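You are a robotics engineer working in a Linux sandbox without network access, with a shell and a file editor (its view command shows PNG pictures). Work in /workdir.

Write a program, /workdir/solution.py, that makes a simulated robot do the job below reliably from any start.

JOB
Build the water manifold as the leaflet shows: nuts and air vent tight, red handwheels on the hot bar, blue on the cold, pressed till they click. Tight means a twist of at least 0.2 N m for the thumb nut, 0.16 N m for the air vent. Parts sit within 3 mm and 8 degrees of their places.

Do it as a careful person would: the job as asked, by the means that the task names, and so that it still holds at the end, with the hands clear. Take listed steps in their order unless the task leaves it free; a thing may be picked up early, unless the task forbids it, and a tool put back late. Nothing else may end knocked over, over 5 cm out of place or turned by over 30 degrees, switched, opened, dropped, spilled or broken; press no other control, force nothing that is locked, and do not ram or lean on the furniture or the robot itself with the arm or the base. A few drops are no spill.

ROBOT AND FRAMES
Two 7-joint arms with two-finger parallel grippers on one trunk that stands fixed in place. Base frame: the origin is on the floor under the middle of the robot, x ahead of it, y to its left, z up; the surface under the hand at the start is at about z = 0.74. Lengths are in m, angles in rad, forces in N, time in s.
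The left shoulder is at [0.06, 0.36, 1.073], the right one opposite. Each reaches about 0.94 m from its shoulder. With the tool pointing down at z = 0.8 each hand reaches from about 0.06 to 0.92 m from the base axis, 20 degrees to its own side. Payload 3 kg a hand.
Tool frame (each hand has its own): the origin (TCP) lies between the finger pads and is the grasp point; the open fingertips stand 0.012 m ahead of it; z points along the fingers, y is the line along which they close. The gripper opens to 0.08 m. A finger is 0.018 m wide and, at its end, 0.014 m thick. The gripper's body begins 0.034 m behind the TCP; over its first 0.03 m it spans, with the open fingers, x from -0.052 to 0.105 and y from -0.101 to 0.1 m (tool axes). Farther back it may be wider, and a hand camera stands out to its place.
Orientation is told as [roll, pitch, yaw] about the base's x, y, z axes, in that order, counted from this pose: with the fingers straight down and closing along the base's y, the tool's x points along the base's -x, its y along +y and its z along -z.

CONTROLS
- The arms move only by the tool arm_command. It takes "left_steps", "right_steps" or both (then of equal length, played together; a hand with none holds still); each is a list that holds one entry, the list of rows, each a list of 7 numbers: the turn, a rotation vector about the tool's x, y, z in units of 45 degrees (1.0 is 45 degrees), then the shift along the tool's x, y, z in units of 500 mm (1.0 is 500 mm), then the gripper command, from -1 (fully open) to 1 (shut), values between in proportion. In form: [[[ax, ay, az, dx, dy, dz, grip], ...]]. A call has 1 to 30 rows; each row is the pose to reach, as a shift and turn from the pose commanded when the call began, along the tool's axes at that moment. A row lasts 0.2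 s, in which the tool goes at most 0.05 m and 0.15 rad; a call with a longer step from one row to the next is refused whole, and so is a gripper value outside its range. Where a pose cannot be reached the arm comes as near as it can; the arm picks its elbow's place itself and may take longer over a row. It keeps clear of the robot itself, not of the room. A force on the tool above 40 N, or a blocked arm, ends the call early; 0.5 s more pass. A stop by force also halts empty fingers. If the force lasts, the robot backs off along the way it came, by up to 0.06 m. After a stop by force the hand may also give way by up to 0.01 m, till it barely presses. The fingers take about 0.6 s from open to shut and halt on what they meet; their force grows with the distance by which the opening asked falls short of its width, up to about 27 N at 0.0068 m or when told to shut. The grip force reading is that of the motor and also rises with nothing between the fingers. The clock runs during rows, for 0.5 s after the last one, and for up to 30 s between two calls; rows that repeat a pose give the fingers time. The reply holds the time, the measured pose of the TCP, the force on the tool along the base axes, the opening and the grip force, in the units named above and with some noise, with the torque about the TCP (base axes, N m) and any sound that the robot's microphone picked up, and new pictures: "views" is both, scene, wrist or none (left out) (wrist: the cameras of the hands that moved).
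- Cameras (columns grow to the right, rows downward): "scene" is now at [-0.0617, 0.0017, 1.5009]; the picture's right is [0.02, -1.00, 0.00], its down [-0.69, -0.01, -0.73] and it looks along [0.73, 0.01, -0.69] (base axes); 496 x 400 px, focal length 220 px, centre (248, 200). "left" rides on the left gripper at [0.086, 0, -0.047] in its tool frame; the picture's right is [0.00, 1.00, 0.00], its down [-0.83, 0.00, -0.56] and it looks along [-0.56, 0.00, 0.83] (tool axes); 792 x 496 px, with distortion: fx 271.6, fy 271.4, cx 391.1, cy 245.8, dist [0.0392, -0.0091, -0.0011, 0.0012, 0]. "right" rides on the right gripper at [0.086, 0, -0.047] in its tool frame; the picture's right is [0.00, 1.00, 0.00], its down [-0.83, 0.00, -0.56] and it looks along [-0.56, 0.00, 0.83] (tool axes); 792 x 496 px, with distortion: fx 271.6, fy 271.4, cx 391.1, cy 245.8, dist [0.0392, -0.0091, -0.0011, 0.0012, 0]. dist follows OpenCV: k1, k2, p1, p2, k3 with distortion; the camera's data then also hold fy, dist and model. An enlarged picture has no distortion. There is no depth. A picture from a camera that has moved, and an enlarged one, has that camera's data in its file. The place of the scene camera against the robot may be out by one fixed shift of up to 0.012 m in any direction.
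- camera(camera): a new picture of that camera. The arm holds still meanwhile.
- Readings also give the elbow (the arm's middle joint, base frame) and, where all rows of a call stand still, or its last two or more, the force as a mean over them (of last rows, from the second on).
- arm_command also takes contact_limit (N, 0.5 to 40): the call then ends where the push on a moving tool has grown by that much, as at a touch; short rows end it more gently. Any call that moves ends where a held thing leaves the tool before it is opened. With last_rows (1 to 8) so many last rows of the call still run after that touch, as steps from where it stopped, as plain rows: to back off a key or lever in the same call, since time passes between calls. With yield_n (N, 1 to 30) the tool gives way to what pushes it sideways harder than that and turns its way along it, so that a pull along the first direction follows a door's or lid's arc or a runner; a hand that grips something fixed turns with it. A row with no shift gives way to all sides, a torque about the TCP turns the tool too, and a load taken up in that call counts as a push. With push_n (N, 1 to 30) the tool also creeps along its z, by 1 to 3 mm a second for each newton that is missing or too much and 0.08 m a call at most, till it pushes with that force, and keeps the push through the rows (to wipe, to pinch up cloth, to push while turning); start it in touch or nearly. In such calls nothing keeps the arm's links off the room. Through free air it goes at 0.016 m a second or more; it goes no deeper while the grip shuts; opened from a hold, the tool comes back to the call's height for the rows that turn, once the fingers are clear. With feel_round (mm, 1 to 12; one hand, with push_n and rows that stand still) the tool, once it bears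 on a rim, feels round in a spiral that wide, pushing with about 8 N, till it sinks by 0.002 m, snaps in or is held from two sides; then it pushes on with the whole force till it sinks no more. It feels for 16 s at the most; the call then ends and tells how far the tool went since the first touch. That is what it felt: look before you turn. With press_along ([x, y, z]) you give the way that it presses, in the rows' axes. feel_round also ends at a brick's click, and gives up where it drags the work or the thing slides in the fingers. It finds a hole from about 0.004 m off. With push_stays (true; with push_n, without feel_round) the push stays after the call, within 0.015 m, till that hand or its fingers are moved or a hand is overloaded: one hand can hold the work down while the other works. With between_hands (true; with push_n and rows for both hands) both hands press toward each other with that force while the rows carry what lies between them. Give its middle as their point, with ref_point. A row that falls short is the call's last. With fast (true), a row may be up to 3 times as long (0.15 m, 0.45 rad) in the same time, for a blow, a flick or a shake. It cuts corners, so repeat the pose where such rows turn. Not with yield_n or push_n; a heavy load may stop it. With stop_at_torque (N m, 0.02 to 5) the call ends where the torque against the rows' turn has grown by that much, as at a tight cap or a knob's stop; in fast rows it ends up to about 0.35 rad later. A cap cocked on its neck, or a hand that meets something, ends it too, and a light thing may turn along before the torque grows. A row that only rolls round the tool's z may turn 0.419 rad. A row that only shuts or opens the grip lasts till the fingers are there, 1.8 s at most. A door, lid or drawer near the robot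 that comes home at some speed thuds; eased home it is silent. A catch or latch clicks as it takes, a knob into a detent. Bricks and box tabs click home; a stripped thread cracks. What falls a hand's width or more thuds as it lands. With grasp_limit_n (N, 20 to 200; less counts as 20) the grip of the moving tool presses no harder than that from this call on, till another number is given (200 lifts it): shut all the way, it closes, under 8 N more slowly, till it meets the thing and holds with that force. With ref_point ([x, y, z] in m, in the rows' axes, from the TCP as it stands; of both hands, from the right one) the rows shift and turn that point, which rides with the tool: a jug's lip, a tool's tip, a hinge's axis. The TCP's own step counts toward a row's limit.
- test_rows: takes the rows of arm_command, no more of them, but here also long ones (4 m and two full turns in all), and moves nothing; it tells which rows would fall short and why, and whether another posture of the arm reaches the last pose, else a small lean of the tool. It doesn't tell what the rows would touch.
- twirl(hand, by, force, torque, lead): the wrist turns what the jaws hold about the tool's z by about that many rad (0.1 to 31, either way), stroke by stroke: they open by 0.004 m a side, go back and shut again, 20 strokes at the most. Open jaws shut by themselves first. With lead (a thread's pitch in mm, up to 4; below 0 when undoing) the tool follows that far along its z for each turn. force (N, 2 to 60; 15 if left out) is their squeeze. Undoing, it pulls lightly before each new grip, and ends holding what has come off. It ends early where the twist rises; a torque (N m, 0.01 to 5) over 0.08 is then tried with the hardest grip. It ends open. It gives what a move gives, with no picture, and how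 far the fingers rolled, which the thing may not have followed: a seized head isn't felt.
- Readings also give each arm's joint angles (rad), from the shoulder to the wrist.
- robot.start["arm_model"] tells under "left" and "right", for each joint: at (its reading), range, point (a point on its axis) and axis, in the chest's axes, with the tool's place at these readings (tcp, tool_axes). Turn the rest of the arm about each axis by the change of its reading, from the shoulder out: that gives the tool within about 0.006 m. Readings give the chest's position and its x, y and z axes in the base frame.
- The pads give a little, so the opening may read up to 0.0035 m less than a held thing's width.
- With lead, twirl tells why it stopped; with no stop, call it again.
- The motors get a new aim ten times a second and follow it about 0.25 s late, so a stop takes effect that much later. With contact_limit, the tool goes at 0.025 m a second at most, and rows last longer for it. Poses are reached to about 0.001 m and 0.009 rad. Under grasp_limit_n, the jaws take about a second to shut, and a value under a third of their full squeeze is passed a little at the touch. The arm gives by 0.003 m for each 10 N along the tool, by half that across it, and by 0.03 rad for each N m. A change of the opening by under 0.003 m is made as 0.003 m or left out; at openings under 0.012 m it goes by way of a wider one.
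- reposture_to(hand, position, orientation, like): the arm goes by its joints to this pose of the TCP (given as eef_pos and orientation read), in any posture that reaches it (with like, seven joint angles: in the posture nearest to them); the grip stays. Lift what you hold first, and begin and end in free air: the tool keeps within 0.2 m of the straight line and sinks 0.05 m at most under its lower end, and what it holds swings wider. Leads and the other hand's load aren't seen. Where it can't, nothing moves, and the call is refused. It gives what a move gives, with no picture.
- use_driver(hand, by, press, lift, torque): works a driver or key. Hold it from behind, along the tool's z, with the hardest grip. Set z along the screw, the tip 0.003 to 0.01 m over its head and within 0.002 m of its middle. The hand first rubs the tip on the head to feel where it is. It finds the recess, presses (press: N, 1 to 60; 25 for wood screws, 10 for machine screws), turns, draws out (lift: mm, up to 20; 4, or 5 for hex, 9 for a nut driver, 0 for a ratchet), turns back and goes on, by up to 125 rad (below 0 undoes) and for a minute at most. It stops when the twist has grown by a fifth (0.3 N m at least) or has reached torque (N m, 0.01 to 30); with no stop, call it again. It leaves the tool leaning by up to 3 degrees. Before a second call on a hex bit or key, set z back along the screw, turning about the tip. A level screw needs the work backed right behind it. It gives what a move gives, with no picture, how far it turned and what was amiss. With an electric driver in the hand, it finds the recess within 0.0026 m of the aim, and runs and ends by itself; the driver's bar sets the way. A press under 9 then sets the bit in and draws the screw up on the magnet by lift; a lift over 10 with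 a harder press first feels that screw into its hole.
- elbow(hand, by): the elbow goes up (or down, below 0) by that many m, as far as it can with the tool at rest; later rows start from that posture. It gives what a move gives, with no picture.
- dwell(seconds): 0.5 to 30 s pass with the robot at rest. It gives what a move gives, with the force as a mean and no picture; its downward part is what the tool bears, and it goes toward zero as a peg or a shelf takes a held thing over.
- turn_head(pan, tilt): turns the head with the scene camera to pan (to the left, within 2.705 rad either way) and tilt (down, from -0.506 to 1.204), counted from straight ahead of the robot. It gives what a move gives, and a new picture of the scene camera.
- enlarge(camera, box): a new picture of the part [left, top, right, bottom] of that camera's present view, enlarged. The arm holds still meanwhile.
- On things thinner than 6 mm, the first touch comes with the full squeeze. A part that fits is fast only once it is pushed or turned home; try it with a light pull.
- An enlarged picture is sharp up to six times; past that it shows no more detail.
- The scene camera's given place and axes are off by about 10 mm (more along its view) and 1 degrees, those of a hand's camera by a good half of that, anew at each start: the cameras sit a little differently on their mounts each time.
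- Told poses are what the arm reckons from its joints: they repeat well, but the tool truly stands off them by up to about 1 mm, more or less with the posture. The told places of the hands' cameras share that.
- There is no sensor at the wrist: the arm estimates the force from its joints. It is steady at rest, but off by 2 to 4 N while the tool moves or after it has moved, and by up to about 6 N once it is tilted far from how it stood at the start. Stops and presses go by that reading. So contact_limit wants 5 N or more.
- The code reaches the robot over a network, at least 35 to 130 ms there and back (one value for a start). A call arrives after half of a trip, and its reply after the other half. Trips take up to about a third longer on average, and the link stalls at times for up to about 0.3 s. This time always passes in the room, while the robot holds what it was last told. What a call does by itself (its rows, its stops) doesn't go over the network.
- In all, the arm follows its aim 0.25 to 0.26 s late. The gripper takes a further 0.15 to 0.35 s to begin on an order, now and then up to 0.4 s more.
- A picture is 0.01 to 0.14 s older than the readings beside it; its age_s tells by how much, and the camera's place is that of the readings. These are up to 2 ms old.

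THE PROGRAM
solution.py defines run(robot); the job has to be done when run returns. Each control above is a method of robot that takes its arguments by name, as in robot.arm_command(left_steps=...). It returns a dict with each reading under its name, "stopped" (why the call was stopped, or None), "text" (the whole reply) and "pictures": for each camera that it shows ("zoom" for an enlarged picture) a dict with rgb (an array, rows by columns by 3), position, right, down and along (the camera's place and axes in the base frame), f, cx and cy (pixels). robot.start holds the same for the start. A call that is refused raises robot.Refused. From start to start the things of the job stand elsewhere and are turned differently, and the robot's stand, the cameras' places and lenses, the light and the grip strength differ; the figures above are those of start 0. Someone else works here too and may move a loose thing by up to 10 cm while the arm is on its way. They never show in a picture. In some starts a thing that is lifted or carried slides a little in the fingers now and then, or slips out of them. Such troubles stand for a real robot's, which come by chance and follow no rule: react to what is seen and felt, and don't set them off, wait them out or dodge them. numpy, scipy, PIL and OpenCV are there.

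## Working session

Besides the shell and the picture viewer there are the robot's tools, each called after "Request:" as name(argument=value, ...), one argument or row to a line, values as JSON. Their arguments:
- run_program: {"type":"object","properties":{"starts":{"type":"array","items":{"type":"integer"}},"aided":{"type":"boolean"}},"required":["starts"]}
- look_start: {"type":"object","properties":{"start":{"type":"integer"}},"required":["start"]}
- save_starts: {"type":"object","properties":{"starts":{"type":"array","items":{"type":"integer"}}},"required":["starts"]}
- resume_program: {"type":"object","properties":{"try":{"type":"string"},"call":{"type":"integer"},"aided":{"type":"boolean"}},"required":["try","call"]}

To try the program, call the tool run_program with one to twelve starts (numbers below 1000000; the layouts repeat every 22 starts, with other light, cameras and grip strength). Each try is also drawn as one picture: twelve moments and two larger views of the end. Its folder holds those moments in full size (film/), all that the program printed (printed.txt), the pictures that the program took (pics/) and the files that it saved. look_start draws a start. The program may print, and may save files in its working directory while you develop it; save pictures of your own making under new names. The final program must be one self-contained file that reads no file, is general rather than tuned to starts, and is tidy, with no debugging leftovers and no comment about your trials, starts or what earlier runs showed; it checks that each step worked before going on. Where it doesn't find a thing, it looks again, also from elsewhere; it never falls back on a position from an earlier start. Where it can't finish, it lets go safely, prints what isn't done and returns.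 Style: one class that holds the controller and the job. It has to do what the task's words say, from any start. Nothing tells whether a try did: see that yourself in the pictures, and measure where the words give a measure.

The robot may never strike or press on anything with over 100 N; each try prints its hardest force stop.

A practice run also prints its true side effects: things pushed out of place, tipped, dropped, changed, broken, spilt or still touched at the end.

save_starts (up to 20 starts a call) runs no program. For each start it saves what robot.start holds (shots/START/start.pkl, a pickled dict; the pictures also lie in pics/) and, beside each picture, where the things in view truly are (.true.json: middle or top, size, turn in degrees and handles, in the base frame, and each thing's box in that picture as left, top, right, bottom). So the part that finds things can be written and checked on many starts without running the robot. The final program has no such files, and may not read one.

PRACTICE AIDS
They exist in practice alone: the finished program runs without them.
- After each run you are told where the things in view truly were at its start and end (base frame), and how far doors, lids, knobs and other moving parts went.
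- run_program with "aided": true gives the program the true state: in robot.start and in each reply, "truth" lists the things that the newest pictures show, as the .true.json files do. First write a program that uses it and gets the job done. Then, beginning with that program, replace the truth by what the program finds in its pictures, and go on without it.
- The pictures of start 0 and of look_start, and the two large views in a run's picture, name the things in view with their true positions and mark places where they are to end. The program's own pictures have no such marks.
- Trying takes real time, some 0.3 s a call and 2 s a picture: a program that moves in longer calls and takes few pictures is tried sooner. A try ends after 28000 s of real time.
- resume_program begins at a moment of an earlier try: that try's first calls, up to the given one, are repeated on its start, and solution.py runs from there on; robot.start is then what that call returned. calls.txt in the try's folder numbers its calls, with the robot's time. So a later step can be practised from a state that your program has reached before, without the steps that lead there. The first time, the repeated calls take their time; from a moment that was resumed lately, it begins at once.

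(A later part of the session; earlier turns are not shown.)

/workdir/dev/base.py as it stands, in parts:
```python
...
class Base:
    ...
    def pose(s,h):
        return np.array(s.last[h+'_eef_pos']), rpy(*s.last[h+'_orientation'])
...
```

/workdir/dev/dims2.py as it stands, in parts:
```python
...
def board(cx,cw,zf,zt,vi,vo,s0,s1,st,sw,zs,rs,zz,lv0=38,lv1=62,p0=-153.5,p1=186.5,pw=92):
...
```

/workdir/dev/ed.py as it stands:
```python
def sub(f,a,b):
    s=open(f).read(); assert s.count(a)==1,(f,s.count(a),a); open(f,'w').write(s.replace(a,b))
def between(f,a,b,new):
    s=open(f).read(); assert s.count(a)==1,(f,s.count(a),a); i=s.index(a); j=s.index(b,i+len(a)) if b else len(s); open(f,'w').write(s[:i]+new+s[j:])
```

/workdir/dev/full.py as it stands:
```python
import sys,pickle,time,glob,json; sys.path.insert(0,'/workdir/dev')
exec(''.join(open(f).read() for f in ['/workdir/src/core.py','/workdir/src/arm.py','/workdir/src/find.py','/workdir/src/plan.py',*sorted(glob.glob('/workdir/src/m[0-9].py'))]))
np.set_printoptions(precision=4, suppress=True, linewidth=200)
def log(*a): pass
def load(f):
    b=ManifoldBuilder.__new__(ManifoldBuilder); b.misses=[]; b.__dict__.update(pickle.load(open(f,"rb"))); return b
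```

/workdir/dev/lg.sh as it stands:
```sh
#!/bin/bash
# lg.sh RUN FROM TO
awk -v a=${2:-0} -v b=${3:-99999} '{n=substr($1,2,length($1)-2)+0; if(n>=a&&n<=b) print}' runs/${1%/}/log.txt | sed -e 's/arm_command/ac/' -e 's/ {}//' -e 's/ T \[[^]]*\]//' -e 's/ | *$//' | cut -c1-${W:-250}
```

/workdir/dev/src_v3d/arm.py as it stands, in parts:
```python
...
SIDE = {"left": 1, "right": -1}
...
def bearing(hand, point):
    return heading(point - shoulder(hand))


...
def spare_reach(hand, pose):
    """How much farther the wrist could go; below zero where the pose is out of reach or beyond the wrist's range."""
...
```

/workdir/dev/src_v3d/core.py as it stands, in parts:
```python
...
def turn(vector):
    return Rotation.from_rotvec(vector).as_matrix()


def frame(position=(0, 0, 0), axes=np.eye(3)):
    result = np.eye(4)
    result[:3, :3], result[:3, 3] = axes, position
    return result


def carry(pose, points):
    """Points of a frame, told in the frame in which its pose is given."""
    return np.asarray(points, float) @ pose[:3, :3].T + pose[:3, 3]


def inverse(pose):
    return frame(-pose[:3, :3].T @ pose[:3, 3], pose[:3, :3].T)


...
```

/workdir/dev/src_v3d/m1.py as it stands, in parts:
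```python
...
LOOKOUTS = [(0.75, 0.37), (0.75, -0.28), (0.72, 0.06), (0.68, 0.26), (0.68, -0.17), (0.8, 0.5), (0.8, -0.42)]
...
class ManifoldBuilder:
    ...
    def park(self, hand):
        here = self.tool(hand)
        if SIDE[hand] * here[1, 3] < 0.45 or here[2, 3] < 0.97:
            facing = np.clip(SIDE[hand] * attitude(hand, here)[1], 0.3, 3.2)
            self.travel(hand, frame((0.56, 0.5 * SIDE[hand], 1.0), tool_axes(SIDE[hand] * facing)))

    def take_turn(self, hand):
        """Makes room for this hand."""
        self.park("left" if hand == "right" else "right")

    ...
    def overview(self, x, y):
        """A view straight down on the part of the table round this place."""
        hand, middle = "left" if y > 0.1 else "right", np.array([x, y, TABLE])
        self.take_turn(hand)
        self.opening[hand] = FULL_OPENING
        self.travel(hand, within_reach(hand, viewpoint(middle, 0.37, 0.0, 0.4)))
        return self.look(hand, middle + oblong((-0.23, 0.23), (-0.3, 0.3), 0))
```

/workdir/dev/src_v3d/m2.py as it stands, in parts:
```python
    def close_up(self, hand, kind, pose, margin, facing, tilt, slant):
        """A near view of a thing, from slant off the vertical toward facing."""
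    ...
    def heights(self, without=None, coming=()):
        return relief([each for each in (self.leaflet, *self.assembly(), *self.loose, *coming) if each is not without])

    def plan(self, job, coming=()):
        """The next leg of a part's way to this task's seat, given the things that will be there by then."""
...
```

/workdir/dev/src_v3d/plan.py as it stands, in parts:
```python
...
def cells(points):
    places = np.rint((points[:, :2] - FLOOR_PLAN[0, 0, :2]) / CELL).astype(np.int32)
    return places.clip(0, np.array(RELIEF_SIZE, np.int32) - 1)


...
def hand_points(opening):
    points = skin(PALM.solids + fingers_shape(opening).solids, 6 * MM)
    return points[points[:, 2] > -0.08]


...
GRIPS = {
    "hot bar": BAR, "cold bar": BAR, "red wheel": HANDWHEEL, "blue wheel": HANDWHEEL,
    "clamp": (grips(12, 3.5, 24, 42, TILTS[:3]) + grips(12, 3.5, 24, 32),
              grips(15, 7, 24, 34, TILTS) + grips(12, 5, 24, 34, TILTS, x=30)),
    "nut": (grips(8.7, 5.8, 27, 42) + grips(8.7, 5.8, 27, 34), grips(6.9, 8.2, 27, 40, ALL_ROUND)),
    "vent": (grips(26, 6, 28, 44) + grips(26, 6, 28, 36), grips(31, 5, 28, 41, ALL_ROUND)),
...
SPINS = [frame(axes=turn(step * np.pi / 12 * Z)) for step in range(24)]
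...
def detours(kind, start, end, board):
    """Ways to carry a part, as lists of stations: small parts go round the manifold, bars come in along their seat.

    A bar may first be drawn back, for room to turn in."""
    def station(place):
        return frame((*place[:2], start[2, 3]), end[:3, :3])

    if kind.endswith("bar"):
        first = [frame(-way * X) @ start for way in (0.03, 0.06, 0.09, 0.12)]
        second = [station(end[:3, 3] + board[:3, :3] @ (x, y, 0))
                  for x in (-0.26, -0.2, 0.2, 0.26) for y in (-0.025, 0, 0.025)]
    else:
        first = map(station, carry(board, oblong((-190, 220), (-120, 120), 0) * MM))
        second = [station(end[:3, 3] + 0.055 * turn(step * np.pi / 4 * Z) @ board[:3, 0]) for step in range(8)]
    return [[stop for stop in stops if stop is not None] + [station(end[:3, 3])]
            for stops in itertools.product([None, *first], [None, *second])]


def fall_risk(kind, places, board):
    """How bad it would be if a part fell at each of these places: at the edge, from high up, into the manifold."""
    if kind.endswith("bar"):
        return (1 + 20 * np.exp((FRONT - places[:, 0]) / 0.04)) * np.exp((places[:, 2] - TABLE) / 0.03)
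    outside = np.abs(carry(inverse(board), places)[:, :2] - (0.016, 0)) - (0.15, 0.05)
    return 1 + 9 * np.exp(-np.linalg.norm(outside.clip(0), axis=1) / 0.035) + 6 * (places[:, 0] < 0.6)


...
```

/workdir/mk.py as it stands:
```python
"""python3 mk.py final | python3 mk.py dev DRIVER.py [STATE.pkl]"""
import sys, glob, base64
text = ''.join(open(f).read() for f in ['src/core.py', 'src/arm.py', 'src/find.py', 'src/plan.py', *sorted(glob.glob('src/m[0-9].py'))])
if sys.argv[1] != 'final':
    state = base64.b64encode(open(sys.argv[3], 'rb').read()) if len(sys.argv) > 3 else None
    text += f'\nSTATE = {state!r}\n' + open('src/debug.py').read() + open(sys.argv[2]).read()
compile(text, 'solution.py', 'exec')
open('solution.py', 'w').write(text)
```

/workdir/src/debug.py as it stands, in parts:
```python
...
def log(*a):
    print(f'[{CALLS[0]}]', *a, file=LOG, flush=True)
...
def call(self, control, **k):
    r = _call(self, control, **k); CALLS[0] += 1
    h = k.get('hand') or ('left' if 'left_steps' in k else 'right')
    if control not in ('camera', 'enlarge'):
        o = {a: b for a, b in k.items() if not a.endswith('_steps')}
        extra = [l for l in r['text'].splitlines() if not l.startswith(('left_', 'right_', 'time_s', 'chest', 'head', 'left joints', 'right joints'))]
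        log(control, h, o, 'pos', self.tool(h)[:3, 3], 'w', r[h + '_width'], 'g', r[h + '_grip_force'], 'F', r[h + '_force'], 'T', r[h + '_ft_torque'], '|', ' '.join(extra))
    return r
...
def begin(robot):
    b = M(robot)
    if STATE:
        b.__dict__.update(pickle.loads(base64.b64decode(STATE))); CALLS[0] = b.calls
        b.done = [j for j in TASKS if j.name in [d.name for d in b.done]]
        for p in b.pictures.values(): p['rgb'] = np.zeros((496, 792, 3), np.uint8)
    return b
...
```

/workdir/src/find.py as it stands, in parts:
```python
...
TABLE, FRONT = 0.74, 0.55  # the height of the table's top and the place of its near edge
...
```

```bash
cd /workdir && cat > dev/d_post.py <<'E'
def run(robot):
    b = begin(robot); rng = np.random.default_rng(1); b.look = lambda *a: None
    def show(hand, tag): log('J', hand, tag, np.round(b.state[hand + '_joint angles'], 2), b.state[hand + '_elbow'])
    log('J range', [j['range'] for j in robot.start['arm_model']['right']['joints']] if 'joints' in robot.start['arm_model']['right'] else str(robot.start['arm_model']['right'])[:900])
    for i in range(14):
        look = LOOKOUTS[i % 7]; hand = 'left' if look[1] > 0.1 else 'right'
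        b.overview(*look); show(hand, 'over')
        for k in range(2):
            place = np.array([rng.uniform(0.58, 0.92), rng.uniform(-0.45, 0.5), TABLE]); hand = 'left' if place[1] > 0.05 else 'right'
            for facing, tilt, slant in ((0, 0.3, 0.0), (2.8, 0.0, 0.5)):
                b.close_up(hand, 'nut', frame(place), 0.035, bearing(hand, place) + SIDE[hand] * facing, tilt, slant); show(hand, f'close{facing}')
    for hand in SIDE:
        b.park(hand); show(hand, 'parked')
        r = b.call('reposture_to', hand=hand, position=list(b.state[hand + '_eef_pos']), orientation=list(b.state[hand + '_orientation']), like=list(robot.start[hand + '_joint angles'])); show(hand, f'repost {r["time_s"]}')
E
python3 mk.py dev dev/d_post.py
```

```text
(no output)
```

Request:
run_program(
  starts=[5],
)

```text
start 5: the program ran to its end; ended at 437 s after 136 calls; force stops 0; side effects: none; picture: runs/036_start5/film.png
truly, at the start (base frame, m): manifold mounting board middle [0.72, 0.061, 0.782], turned -87.0 degrees; hot manifold bar middle [0.772, 0.297, 0.763], turned 2.0 degrees; valve insert middle [0.84, 0.5, 0.763], turned -117.0 degrees; valve insert middle [0.817, 0.455, 0.763], turned -117.0 degrees; valve insert middle [0.794, 0.411, 0.763], turned -117.0 degrees; cold manifold bar middle [0.73, -0.167, 0.763], turned -4.0 degrees; valve insert middle [0.884, 0.477, 0.763], turned -117.0 degrees; valve insert middle [0.861, 0.432, 0.763], turned -117.0 degrees; valve insert middle [0.838, 0.388, 0.763], turned -117.0 degrees; clamp bar middle [0.711, 0.422, 0.749], turned 4.0 degrees; clamp bar middle [0.65, 0.443, 0.749], turned -1.0 degrees; red handwheel middle [0.918, -0.276, 0.748], turned -62.0 degrees; red handwheel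 middle [0.718, -0.311, 0.748], turned -66.0 degrees; red handwheel middle [0.908, -0.343, 0.748], turned -109.0 degrees; blue handwheel middle [0.787, -0.24, 0.748], turned -91.0 degrees; blue handwheel middle [0.845, -0.312, 0.748], turned -83.0 degrees
truly, at the end (base frame, m): manifold mounting board middle [0.72, 0.061, 0.782], turned -87.0 degrees; hot manifold bar middle [0.772, 0.297, 0.763], turned 2.0 degrees; valve insert middle [0.84, 0.5, 0.763], turned -117.0 degrees; valve insert middle [0.817, 0.455, 0.763], turned -117.0 degrees; valve insert middle [0.794, 0.411, 0.763], turned -117.0 degrees; cold manifold bar middle [0.73, -0.167, 0.763], turned -4.0 degrees; valve insert middle [0.884, 0.477, 0.763], turned -117.0 degrees; valve insert middle [0.861, 0.432, 0.763], turned -117.0 degrees; valve insert middle [0.838, 0.388, 0.763], turned -117.0 degrees; clamp bar middle [0.711, 0.422, 0.749], turned 4.0 degrees; clamp bar middle [0.65, 0.443, 0.749], turned -1.0 degrees; red handwheel middle [0.918, -0.276, 0.748], turned -62.0 degrees; red handwheel middle [0.718, -0.311, 0.748], turned -66.0 degrees; red handwheel middle [0.908, -0.343, 0.748], turned -109.0 degrees; blue handwheel middle [0.787, -0.24, 0.748], turned -91.0 degrees; blue handwheel middle [0.845, -0.312, 0.748], turned -83.0 degrees
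```

```bash
cd /workdir && grep -h "J range" runs/036_start5/log.txt | cut -c1-500; grep -h "J right" runs/036_start5/log.txt | cut -d' ' -f1,4- | cut -c1-100; grep -h "J left" runs/036_start5/log.txt | cut -d' ' -f1,4- | cut -c1-100 | awk 'NR%4==0' ; grep -h "reposture\|J left [pr]" runs/036_start5/log.txt | cut -c1-330
```

```text
[0] J range {'at': [0.13195, -0.20944, 0.11868, 2.36928, 0.0295, 0.9807, 0.23108], 'range': [[-2.86234, 2.86234], [-1.72788, 1.72788], [-2.86234, 2.86234], [0.10472, 3.03687], [-2.86234, 2.86234], [-0.57596, 3.12414], [-3.64774, 2.07694]], 'point': [[0.06, -0.36, 0.0], [0.06, -0.36, 0.0], [-0.0051, -0.3686, 0.3091], [0.073, -0.3484, 0.3261], [0.4276, -0.2623, 0.1809], [0.4276, -0.2623, 0.1809], [0.5133, -0.2421, 0.0738]], 'axis': [[0.0, 0.0, 1.0], [-0.1316, 0.9913, 0.0], [-0.206, -0.0273, 0.9782
[13] over [ 0.04  0.14  0.09  2.13 -0.14  0.48 -2.9 ] [0.1861, -0.348, 1.374]
[14] close0 [ 0.2   0.4   0.25  2.13 -0.25  0.34 -2.96] [0.2479, -0.3009, 1.333]
[16] close2.8 [ 0.68  0.71 -0.26  1.5   0.21  0.96 -0.45] [0.2809, -0.21, 1.261]
[17] close0 [ 0.19  0.81  0.21  1.41 -0.23  0.64 -3.02] [0.3359, -0.2881, 1.232]
[19] close2.8 [ 0.46  1.12 -0.22  0.74  0.21  1.29 -0.4 ] [0.3549, -0.2351, 1.1368]
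[20] over [ 0.63  0.44  0.02  1.65 -0.36  0.76 -2.27] [0.229, -0.235, 1.3228]
[21] close0 [-0.09  0.41 -0.    2.09  0.02  0.34 -3.16] [0.261, -0.3779, 1.3298]
[23] close2.8 [ 0.3   0.8  -0.51  1.43  0.42  1.02 -0.55] [0.3359, -0.3161, 1.2422]
[35] close0 [ 0.63  0.41 -0.12  2.09  0.13  0.34 -3.23] [0.2292, -0.2501, 1.3301]
[37] close2.8 [ 0.98  0.84 -0.64  1.42  0.54  1.05 -0.61] [0.257, -0.1558, 1.2339]
[38] over [ 0.9   0.04 -0.57  2.26 -0.24  0.49 -2.61] [0.1448, -0.3239, 1.3859]
[39] close0 [ 0.82  0.26 -0.31  2.36  0.27  0.24 -3.34] [0.1852, -0.262, 1.3581]
[41] close2.8 [ 1.2   0.7  -0.82  1.78  0.61  0.94 -0.7 ] [0.206, -0.1529, 1.2789]
[42] close0 [ 0.7   0.2  -0.4   2.45  0.32  0.21 -3.38] [0.1872, -0.2951, 1.3669]
[44] close2.8 [ 1.07  0.65 -0.88  1.9   0.64  0.9  -0.74] [0.2271, -0.1861, 1.293]
[48] close0 [ 0.57  0.66 -0.38  1.71  0.42  0.54 -3.4 ] [0.2921, -0.249, 1.2748]
[50] close2.8 [ 0.52  1.22 -0.74  0.74  0.7   1.36 -0.52] [0.3631, -0.2499, 1.1259]
[56] over [ 0.56  0.35 -0.69  1.93  0.44  0.57 -3.53] [0.2299, -0.3161, 1.3478]
[63] close0 [ 0.73  0.5  -0.48  2.01  0.5   0.42 -3.48] [0.2461, -0.246, 1.316]
[65] close2.8 [ 0.83  1.01 -0.89  1.3   0.79  1.2  -0.69] [0.307, -0.186, 1.1961]
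[72] close0 [ 0.6   0.45 -0.55  2.12  0.54  0.38 -3.52] [0.25, -0.283, 1.3281]
[74] close2.8 [ 0.72  0.95 -0.94  1.48  0.81  1.13 -0.75] [0.318, -0.2221, 1.218]
[76] over [ 0.93  0.2  -0.81  2.13  0.19  0.48 -3.13] [0.1791, -0.2999, 1.3709]
[86] over [ 1.14  0.51 -0.57  1.67  0.03  0.72 -2.5 ] [0.1902, -0.1839, 1.316]
[93] close0 [ 0.54  0.4  -0.55  2.19  0.52  0.35 -3.5 ] [0.244, -0.3009, 1.337]
[95] close2.8 [ 0.69  0.89 -0.95  1.58  0.79  1.09 -0.76] [0.3158, -0.2349, 1.2331]
[103] close0 [ 0.67  0.53 -0.46  1.96  0.48  0.44 -3.47] [0.2572, -0.2501, 1.3089]
[105] close2.8 [ 0.75  1.04 -0.86  1.22  0.77  1.21 -0.66] [0.322, -0.202, 1.187]
[106] over [ 1.29  0.05 -0.95  2.27 -0.19  0.47 -2.64] [0.142, -0.3179, 1.386]
[107] close0 [ 0.7   1.02 -0.4   1.09  0.44  0.81 -3.33] [0.317, -0.1862, 1.1751]
[109] close2.8 [ 0.77  1.18 -0.72  0.8   0.68  1.33 -0.54] [0.325, -0.1798, 1.1348]
[124] over [ 0.58  0.35 -0.71  1.92  0.46  0.58 -3.53] [0.23, -0.313, 1.3481]
[131] close0 [ 0.71  0.18 -0.67  2.52  0.4   0.21 -3.44] [0.1839, -0.3221, 1.373]
[133] close2.8 [ 0.99  0.73 -1.09  1.99  0.81  0.95 -0.85] [0.2517, -0.2011, 1.2839]
[135] parked [ 1.25  0.47 -1.6   2.24  0.57  1.   -1.  ] [0.183, -0.252, 1.3551]
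[136] repost 437.3 [ 0.01  0.   -0.28  2.26  0.    0.88 -0.59] [0.141, -0.382, 1.3891]
[8] close0 [-0.17  0.11  0.01  2.57  0.01  0.16 -3.15] [0.1749, 0.379, 1.3781]
[29] over [ 0.41 -0.04 -0.23  2.35 -0.19  0.44 -2.81] [0.1301, 0.3502, 1.392]
[52] close0 [ 0.3   0.42 -0.46  2.13  0.45  0.36 -3.46] [0.2591, 0.337, 1.3311]
[67] over [ 0.83  0.19 -0.85  2.14  0.3   0.48 -3.36] [0.183, 0.3181, 1.3731]
[81] close2.8 [ 0.67  1.06 -0.92  1.23  0.82  1.23 -0.69] [0.3359, 0.2249, 1.1841]
[91] close2.8 [ 1.44  0.78 -1.04  1.86  0.82  0.99 -0.83] [0.1629, 0.119, 1.268]
[112] close0 [ 0.69  0.45 -0.53  2.1   0.53  0.39 -3.51] [0.2429, 0.264, 1.326]
[118] close2.8 [ 0.92  0.53 -0.89  2.06  0.56  0.82 -0.71] [0.2349, 0.2361, 1.3191]
[129] close2.8 [ 1.1   0.76 -1.11  1.97  0.85  0.97 -0.87] [0.2362, 0.176, 1.2779]
[133] J left parked [ 1.24  0.52 -1.6   2.23  0.62  1.02 -1.14] [0.1881, 0.2401, 1.3491]
[134] reposture_to left {'hand': 'left', 'position': [0.5602, 0.5004, 1.0009], 'orientation': [0.001, 0.0, -0.426], 'like': [-0.796, -0.353, 0.002, 2.524, 0.0, 0.972, -0.794]} pos [0.5607 0.5009 1.0008] w 0.0799 g 0.0 F [-0.5, -2.4, 0.4] T [0.15, 0.04, -0.01] | 
[134] J left repost 431.9 [-0.13  0.   -0.14  2.26  0.    0.88 -0.7 ] [0.1401, 0.3829, 1.3891]
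[136] reposture_to right {'hand': 'right', 'position': [0.5597, -0.5005, 0.9992], 'orientation': [-0.002, -0.001, 0.321], 'like': [0.133, -0.209, 0.119, 2.37, 0.03, 0.981, 0.23]} pos [ 0.5598 -0.5002  0.9988] w 0.0799 g 0.2 F [1.2, 1.4, 0.2] T [-0.07, 0.06, -0.03] | 
```

```bash
cd /workdir && python3 - <<'E'
exec(open('dev/ed.py').read())
between('src/m1.py','    def take_turn(self, hand):','    # ------------------------------------------------------------ seeing','''    def take_turn(self, hand):
        """Makes room for this hand, and sets its shoulder straight where that has wound up."""
        self.park("left" if hand == "right" else "right")
        if abs(self.state[f"{hand}_joint angles"][2]) > 1.2:
            self.park(hand)
            self.call("reposture_to", hand=hand, position=list(self.state[f"{hand}_eef_pos"]),
                      orientation=list(self.state[f"{hand}_orientation"]),
                      like=list(self.robot.start[f"{hand}_joint angles"]))

''')
E
python3 - <<'E'
import re,glob
for f in sorted(glob.glob('/workdir/runs/035_*/log.txt')):
    print('==',f.split('/')[3]); cur=None; bad=False
    for l in open(f):
        n=l.split(']')[0][1:]
        if 'does not reach' in l and 'right hand' in l: break
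        if ' DROP ' in l or ('TROUBLE' in l and 'left the tool' in l and not cur):
            cur=[n,re.sub(r'\s+',' ',l.split('DROP ')[1]).strip() if 'DROP' in l else 'natural',None,[]]
        elif cur and 'TRUTH' in l and cur[2] is None: cur[2]=l.split('TRUTH ')[1].strip().replace('.0','')
        elif cur and 'TROUBLE' in l and 'injected' not in l: cur[3].append(' '.join(l.split('TROUBLE ')[1].split()[:3]))
        elif cur and ('RECOVERED' in l or 'LOST' in l):
            print(' ',cur[0],cur[1],'->',cur[2],'OK' if 'RECOV' in l else 'LOST',sorted(set(cur[3])) or ''); cur=None
        elif 'LOST' in l: print('  ',l.strip())
E
```

```text
== 035_start0
  151 clamp 17 37 at [-135. 103. 94.] -> [([-159, 112, 9], -108, 0)] OK 
  300 vent 10 27 at [325. 21. 62.] -> [] OK 
  388 insert 18 26 at [-26. 75. 122.] -> [([-38, 242, 13], 147, 75)] OK 
  810 insert 16 29 at [-158. -41. 97.] -> [([-38, 242, 13], 147, 75), ([-289, 118, 12], -153, 90)] OK 
   [1259] LOST right cold insert
== 035_start11
  130 clamp 9 21 at [-208. -18. 62.] -> [([-217, -22, 9], -47, 0)] OK 
  330 insert 8 24 at [-190. 120. 54.] -> [([-222, 168, 12], -106, 90)] OK 
  475 insert 13 27 at [-133. 108. 83.] -> [([-204, 132, 13], 168, 75)] OK 
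  665 insert 12 27 at [-100. 95. 103.] -> [([-115, 105, 21], -148, 0)] OK ['the left hand']
  774 insert 21 30 at [-99. -91. 106.] -> [([-256, -997, -728], 89, 90)] OK 
  1144 insert 21 36 at [-152. -113. 57.] -> [([-255, -997, -728], 89, 90), ([-180, 25, -728], -92, 90)] LOST ['no insert is']
   [1802] LOST right cold insert
== 035_start13
  154 clamp 13 23 at [-175. -4. 84.] -> [([-206, -18, 9], -62, 0)] OK 
   [204] LOST right clamp
== 035_start17
  311 insert 17 25 at [-59. 87. 110.] -> [([-24, 275, 12], -9, 90)] OK 
  731 insert 29 36 at [ 62. 67. 110.] -> [([105, 127, 21], -152, 0), ([-25, 275, 12], -9, 90)] OK ['the left hand']
   [1729] LOST middle cold insert
   [1815] LOST right cold insert
== 035_start2
  140 clamp 13 36 at [-190. 120. 72.] -> [([-205, 108, 9], -91, 0)] OK 
  234 nut 10 19 at [160. -0. 108.] -> [] OK 
  293 vent 14 22 at [175. 77. 112.] -> [] OK 
  421 insert 20 26 at [ -1. 50. 122.] -> [([-42, 243, 12], -3, 90)] OK 
  711 insert 9 26 at [-152. 109. 75.] -> [([-41, 244, 12], -3, 90), ([-156, 135, 12], -160, 90)] OK 
  1520 insert 22 35 at [-115. -105. 86.] -> [([-42, 244, 12], -3, 90), ([-148, -110, 21], -134, 0)] OK 
   [2033] LOST right cold insert
== 035_start20
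  173 clamp 14 37 at [-190. 120. 72.] -> [([-211, 110, 9], -78, 0)] OK 
  234 nut 25 33 at [-103. -37. 111.] -> [] OK 
  453 nut 18 34 at [-62. 79. 96.] -> [] LOST ['no hand can']
  544 insert 11 24 at [-134. 113. 55.] -> [([-130, 117, 13], -162, 75)] OK ['the fingers met']
  704 insert 14 27 at [-114. 104. 76.] -> [([-274, 121, 12], 59, 90), ([-146, 153, 13], 61, 75)] OK 
  922 insert 22 27 at [ 61. 50. 106.] -> [([53, 60, 91], -116, 0)] OK 
  1032 insert 14 35 at [-231. -56. 56.] -> [([-243, -56, 12], -75, 90)] OK ['the left hand']
  1257 insert 11 28 at [-132. -112. 76.] -> [([-223, -10, -728], 108, 90)] LOST ['no insert is']
== 035_start5
  176 clamp 24 38 at [-26. 68. 94.] -> [([-45, 95, 41], -72, 27)] OK 
  253 nut 14 27 at [ 10. -39. 96.] -> [] OK 
   [386] LOST right nut
  428 insert 15 23 at [-60. 87. 110.] -> [([-93, 143, 12], -78, 90)] OK 
  576 insert 14 29 at [-114. 122. 69.] -> [([-132, 131, 13], -152, 75)] OK 
  845 insert 20 29 at [-39. -12. 111.] -> [([-26, -15, 25], 177, 75)] OK 
   [1026] LOST right cold insert
== 035_start8
  137 clamp 14 36 at [-172. 114. 83.] -> [([-199, 115, 9], -83, 0)] OK 
  262 vent 6 19 at [264. -4. 57.] -> [] OK 
  356 insert 14 27 at [-134. 114. 84.] -> [([-207, 115, 13], -154, 75)] OK ['the left hand']
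  619 insert 10 29 at [-258. 29. 69.] -> [([-274, 17, 12], -62, 90)] OK 
  789 red wheel 21 31 at [ 15. 68. 126.] -> [([29, 262, 8], -113, 180)] OK ['the right hand']
  980 red wheel 15 24 at [ 40. 88. 123.] -> [([72, 131, 8], -24, 0), ([30, 262, 8], -113, 180)] OK 
   [1176] LOST right red handwheel
  1190 blue wheel 15 35 at [210. -12. 82.] -> [] OK 
  1238 blue wheel 9 28 at [190. 98. 128.] -> [([221, 120, 8], -24, 0)] OK 
```

```bash
cd /workdir && python3 - <<'E'
import re,glob
for f in sorted(glob.glob('runs/02[1345]_*/log.txt')+glob.glob('runs/03[1-5]_*/log.txt')):
    L=open(f).read().splitlines(); job=''
    for i,l in enumerate(L):
        if '=====' in l: job=l.split('===== ')[1]
        if 'arm_command' in l and 'left the tool' in l and not any('DROP' in x for x in L[i:i+3]):
            p=[float(x) for x in re.search(r'pos \[([^\]]*)\]',l).group(1).split()]
            print(f.split('/')[1][:3],job.split()[-1] if job else '',f'({p[0]:.2f},{p[1]:.2f},{1e3*(p[2]-.74):.0f})',end='; ')
E
echo; W=170 dev/lg.sh 035_start17 1440 1730 | grep -E "plan|TROUBLE|contact_limit|recognised" | head -12;  W=170 dev/lg.sh 035_start13 154 206 | grep -E "plan|recognised"; ls runs/035_start13/state*
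```

```text
021 handwheel (0.82,-0.33,161); 021 handwheel (0.69,-0.17,182); 021 bar (0.79,-0.18,160); 021 vent (0.66,-0.17,167); 021 handwheel (0.81,-0.19,159); 021 insert (0.73,0.22,168); 021 bar (0.75,-0.17,57); 021 bar (0.56,0.50,259); 023 nut (0.70,-0.12,63); 023 insert (0.82,0.46,49); 024 clamp (0.64,0.38,40); 025 handwheel (0.60,-0.16,41); 025 insert (0.58,0.24,59); 025 insert (0.81,0.42,55); 025 nut (0.60,-0.06,77); 025 nut (0.57,-0.04,43); 025 vent (0.77,-0.10,113); 025 vent (0.79,-0.18,43); 025 handwheel (0.91,-0.37,37); 025 nut (0.62,-0.20,32); 025 vent (0.69,-0.32,61); 025 insert (0.81,0.19,56); 025 handwheel (0.79,-0.25,46); 025 clamp (0.64,0.35,40); 025 insert (0.78,0.35,55); 032 vent (0.71,-0.19,58); 032 insert (0.85,0.39,49); 032 bar (0.66,-0.04,84); 032 nut (0.70,-0.25,33); 032 nut (0.68,-0.30,34); 032 bar (0.80,-0.17,54); 032 insert (0.64,0.30,57); 035 handwheel (0.77,-0.14,78); 035 handwheel (0.58,-0.20,39); 035 insert (0.74,0.25,46); 035 handwheel (0.83,-0.15,91); 035 bar (0.66,-0.08,79); 035 bar (0.78,0.28,61); 035 insert (0.80,0.29,45); 035 handwheel (0.82,-0.41,35); 
[1441] ac right {'contact_limit': 10} pos [ 0.8195 -0.0493  0.8678] w 0.0351 g 0.1 F [1.1, 0.6, -0.6] | right hand out of reach, approached as far as the arm can: row 5 (
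[1442] ac right {'contact_limit': 10} pos [ 0.8196 -0.0493  0.868 ] w 0.0351 g 0.1 F [1.2, 0.6, -0.5]
[1442] TROUBLE the fingers met something on the way down to the insert
[1453]   recognised insert [ 0.8249 -0.0466  0.7609] [0. 0. 1.] foot 0.0 sup 0.61
[1458]   recognised insert [0.6059 0.0628 0.8164] [-0.44 -0.41  0.8 ] foot 56.7 sup 0.39
[1465]   recognised insert [0.6849 0.0663 0.7976] [-0.03  1.    0.  ] foot 46.3 sup 0.28
[1475]   recognised insert [0.6838 0.0783 0.8112] [-0.27  0.05  0.96] foot 49.7 sup 0.29
[1481]   recognised insert [0.6872 0.0478 0.8066] [ 0.01 -1.   -0.09] foot 54.8 sup 0.34
[1486]   recognised insert [0.6063 0.0641 0.8244] [-0.4   0.08  0.91] foot 63.3 sup 0.33
[1493]   recognised insert [ 0.7162 -0.108   0.8027] [-0.33 -0.03  0.94] foot 41.4 sup 0.35
[1499]   recognised insert [ 0.6075 -0.1137  0.7981] [-0.85  0.08 -0.52] foot 42.8 sup 0.29
[1505]   recognised insert [ 0.6163 -0.1116  0.8246] [-0.27  0.01  0.96] foot 63.2 sup 0.21
[167]   recognised clamp [0.6848 0.2797 0.7498] [ 0.02 -0.04  1.  ] foot 0.0 sup 0.83
[167] > plan left clamp left grip 0 [0.7118 0.4102 0.7398] (0.0, 1.59) (0.0, 0.27) cost 1.3 LAST
[188] > plan right clamp NONE
[193] > plan right clamp NONE
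[198] > plan right clamp NONE
[204] > plan right clamp NONE
runs/035_start13/state_0058_hot_bar.pkl
runs/035_start13/state_0096_cold_bar.pkl
runs/035_start13/state_0110_trouble.pkl
runs/035_start13/state_0115_cold_bar.pkl
runs/035_start13/state_0139_left_clamp.pkl
runs/035_start13/state_0155_trouble.pkl
runs/035_start13/state_0159_left_clamp.pkl
runs/035_start13/state_0186_right_clamp.pkl
runs/035_start13/state_0188_trouble.pkl
runs/035_start13/state_0191_right_clamp.pkl
runs/035_start13/state_0193_trouble.pkl
runs/035_start13/state_0195_right_clamp.pkl
runs/035_start13/state_0198_trouble.pkl
runs/035_start13/state_0201_right_clamp.pkl
runs/035_start13/state_0204_trouble.pkl
```

```bash
cd /workdir && python3 - <<'E'
exec(open('dev/ed.py').read())
f='src/plan.py'
sub(f,'''        second = [station(end[:3, 3] + 0.055 * turn(step * np.pi / 4 * Z) @ board[:3, 0]) for step in range(8)]
''','''        second = [station(end[:3, 3] + way * turn(step * np.pi / 4 * Z) @ board[:3, 0])
                  for way, stride in ((0.055, 1), (0.11, 2), (0.17, 2)) for step in range(0, 8, stride)]
''')
sub(f,'''    return 1 + 9 * np.exp(-np.linalg.norm(outside.clip(0), axis=1) / 0.035) + 6 * (places[:, 0] < 0.6)
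''','''    rolling_off = (6 if kind in ("nut", "clamp") else 20) * np.exp((FRONT + 0.04 - places[:, 0]).clip(max=0) / 0.03)
    return 1 + np.maximum(9 * np.exp(-np.linalg.norm(outside.clip(0), axis=1) / 0.035), rolling_off)
''')
E
cat dev/t_plan.py; cat > /tmp/c.py <<'E'
exec(open('/workdir/dev/full.py').read())
b=load('/workdir/runs/035_start13/state_0188_trouble.pkl')
p=[t for t in b.loose if t.kind=='clamp'][0]; p.failed_grips=[]; h=b.heights(p)
print(p.pose[:3].round(3), carry(inverse(b.board),p.pose[:3,3]))
for g in sum(GRIPS['clamp'],[]):
    out=[]
    for spin in SPINS[::12]:
        t=p.pose@spin@g.pose; pts=carry(t,hand_points(g.opening)); c=pts[:,2]-h[tuple(cells(pts).T)]
        out.append((round(spare_reach('left',t),2),round(1e3*c.min()),(hand_points(g.opening)[c.argmin()]*1e3).round().tolist()))
    print(g.pose[:3,3].round(3),out)
E
python3 /tmp/c.py | cut -c1-130
```

```text
exec(open('/workdir/dev/full.py').read())
def load2(f):
    b=load(f); b.done=[j for j in TASKS if j.name in [d.name for d in b.done]]; b.loose=[thing(t.kind,t.pose) for t in b.loose]
    if getattr(b,'leaflet',None) is None:
        from PIL import Image
        g=sorted(glob.glob(f.rsplit('/',1)[0]+'/pics/*left.png'))[1]; p=json.load(open(g[:-3]+'json')); p['rgb']=np.array(Image.open(g).convert('RGB'))
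        cam=frame(p['position'],Rotation.from_matrix(np.c_[p['right'],p['down'],p['along']]).as_matrix())
        pose,m=leaflet_foot(make_view(p,cam@inverse(MOUNT)@b.mount['left']))
        b.leaflet=thing('leaflet',pose if m>0.8 else frame((0.99,0.08,TABLE),turn(-0.27*Z)))
    return b
def show(b,job,leg,t0,force=False):
    gi=([g is leg.grip for g in sum(GRIPS[job.kind],[])]+[True]).index(True)
    tl=lambda p:round(float(attitude(leg.hand,p)[0]@turn(attitude(leg.hand,p)[1]*Z)@-Y),2)
    if force or (V and (not leg.last or gi or leg.cost>8)): print('  ',job.name,leg.hand,'grip',gi,'tilt',tl(leg.start),tl(leg.end),'cost',round(leg.cost,1),leg.part.pose[:2,3],'' if leg.last else ('->',leg.goal[:2,3],leg.goal[:3,2].round(1)),round(time.time()-t0,1))
def sim(b,job,coming=(),force=False,take=True):
    for _ in range(6):
        t0=time.time(); leg=b.plan(job,coming)
        if not leg: raise RuntimeError('NONE')
        show(b,job,leg,t0,force)
        if leg.last and not take: return
        b.loose=[o for o in b.loose if o is not leg.part]
        leg.hold=inverse(leg.grip.pose); t0=time.time()
        ps=carry_path(leg,raised(leg.start,.018),raised(leg.end,ENTRY[job.kind][0]*MM+.008 if leg.last else .014),b.heights(),b.board)
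        PATHS.append((job,leg,ps,time.time()-t0))
        if leg.last: return
        b.loose.append(thing(job.kind,leg.goal if leg.grip.widths[0]!=0.005 or 0 else resting(job.kind,(leg.end@inverse(leg.start)@leg.part.pose)[:3,:3],leg.goal[:3,3]),leg.part.fallen))
PATHS=[]; V=len(sys.argv)<3; TILES=[]
if __name__=='__main__':
  for f in sys.argv[1:]:
    b=load2(f); print(f[5:17],len(b.loose),end=' '); PATHS.clear(); im=np.clip((b.heights()-TABLE)*2500,0,255).astype(np.uint8)
    for job in TASKS[len(b.done):]:
        try:
            if job is TASKS[0]: sim(b,TASKS[1],[thing(job.kind,b.board@job.seat)],take=False)
            sim(b,job)
        except RuntimeError as e: print('  ',job.name,'FAIL',e)
        b.done.append(job)
    im=cv2.cvtColor(cv2.resize(im,None,fx=2,fy=2),cv2.COLOR_GRAY2BGR)
    for job,leg,ps,t in PATHS:
        P=np.array([p[:3,3] for p in ps]); c=(cells(P)[:,::-1]*2)
        for a,d,z in zip(c,c[1:],P[:,2]): k=int(np.clip((z-.77)/.12,0,1)*255); cv2.line(im,tuple(map(int,a)),tuple(map(int,d)),(255-k,128,k),1)
    for job,leg,ps,t in PATHS:
        if job.kind.endswith('bar'):
            for p in ps[::3]+ps[-1:]: cv2.polylines(im,[cells(carry(p@leg.hold,[(-.135,0,0),(.168,0,0)]))[:,::-1]*2],False,(0,255,0),1)
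    TILES.append(cv2.resize(im[::-1,::-1][60:,220:1200],None,fx=0.5,fy=0.5,interpolation=cv2.INTER_AREA) if not V else im[::-1,::-1])
    print('legs',len(PATHS),'t',round(max(p[3] for p in PATHS),1),'spare',round(min(spare_reach(l.hand,p) for j,l,ps,t in PATHS for p in ps),3),'top',[round(max(p[2,3] for p in ps),3) for j,l,ps,t in PATHS if j.kind.endswith('bar')],round(max(p[2,3] for j,l,ps,t in PATHS for p in ps),3),flush=True)
  TILES+=[TILES[0]*0]*(-len(TILES)%3*(not V)); cv2.imwrite('v/a.png',np.vstack([np.hstack(TILES[i:i+3]) for i in range(0,len(TILES),3)]))
[[ 0.887 -0.46   0.024  0.685]
 [ 0.461  0.887 -0.038  0.28 ]
 [-0.004  0.045  0.999  0.741]] [-0.2072 -0.0182  0.0008]
[0.    0.    0.016] [(np.float64(0.15), -27, [-26.0, 95.0, -45.0]), (np.float64(0.15), -27, [26.0, -95.0, -45.0])]
[-0.001  0.     0.016] [(np.float64(0.18), -41, [-22.0, 101.0, -34.0]), (np.float64(0.13), -20, [-4.0, -101.0, -34.0])]
[-0.002  0.     0.017] [(np.float64(0.19), -45, [-22.0, 101.0, -34.0]), (np.float64(0.1), -19, [3.0, -101.0, -34.0])]
[0.    0.    0.016] [(np.float64(0.15), -27, [-26.0, 95.0, -45.0]), (np.float64(0.15), -27, [26.0, -95.0, -45.0])]
[0.    0.    0.022] [(np.float64(0.15), -20, [-26.0, 95.0, -45.0]), (np.float64(0.15), -20, [26.0, -95.0, -45.0])]
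[-0.001  0.     0.023] [(np.float64(0.18), -35, [-22.0, 101.0, -34.0]), (np.float64(0.13), -14, [-4.0, -101.0, -34.0])]
[-0.003  0.     0.023] [(np.float64(0.2), -38, [-22.0, 101.0, -34.0]), (np.float64(0.1), -13, [3.0, -101.0, -34.0])]
[-0.004  0.     0.023] [(np.float64(0.21), -43, [-22.0, 95.0, -34.0]), (np.float64(0.07), -15, [-22.0, -101.0, -34.0])]
[-0.006  0.     0.023] [(np.float64(0.22), -46, [-17.0, 95.0, -34.0]), (np.float64(0.04), -21, [-22.0, -101.0, -34.0])]
[-0.007  0.     0.022] [(np.float64(0.23), -47, [-12.0, 95.0, -34.0]), (np.float64(0.02), -24, [-19.0, -101.0, -34.0])]
[0.03  0.    0.017] [(np.float64(0.13), -19, [-21.0, 101.0, -34.0]), (np.float64(0.18), -37, [-3.0, -101.0, -34.0])]
[0.03  0.    0.017] [(np.float64(0.13), -19, [21.0, -101.0, -34.0]), (np.float64(0.18), -37, [3.0, 101.0, -34.0])]
[0.029 0.    0.018] [(np.float64(0.15), -22, [-22.0, 101.0, -34.0]), (np.float64(0.15), -36, [3.0, -101.0, -34.0])]
[ 0.031 -0.     0.018] [(np.float64(0.1), -9, [-6.0, -101.0, -34.0]), (np.float64(0.2), -36, [-3.0, 95.0, -34.0])]
[0.028 0.    0.018] [(np.float64(0.17), -25, [-22.0, 101.0, -34.0]), (np.float64(0.13), -34, [8.0, -95.0, -34.0])]
[ 0.032 -0.     0.018] [(np.float64(0.08), -9, [-1.0, -101.0, -34.0]), (np.float64(0.22), -35, [4.0, 95.0, -34.0])]
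[0.027 0.    0.019] [(np.float64(0.19), -30, [-22.0, 101.0, -34.0]), (np.float64(0.1), -31, [16.0, -95.0, -34.0])]
[ 0.033 -0.     0.019] [(np.float64(0.05), -8, [6.0, -101.0, -34.0]), (np.float64(0.23), -34, [10.0, 95.0, -34.0])]
[0.026 0.    0.018] [(np.float64(0.2), -43, [-28.0, 101.0, -51.0]), (np.float64(0.07), -33, [-18.0, -101.0, -34.0])]
[ 0.034 -0.     0.018] [(np.float64(0.02), -6, [13.0, -101.0, -34.0]), (np.float64(0.24), -35, [-22.0, 89.0, -34.0])]
[0.025 0.    0.018] [(np.float64(0.21), -52, [-26.0, 95.0, -46.0]), (np.float64(0.04), -35, [-14.0, -101.0, -34.0])]
[ 0.035 -0.     0.018] [(np.float64(-0.01), -2, [21.0, -101.0, -34.0]), (np.float64(0.25), -40, [-22.0, 89.0, -34.0])]
```

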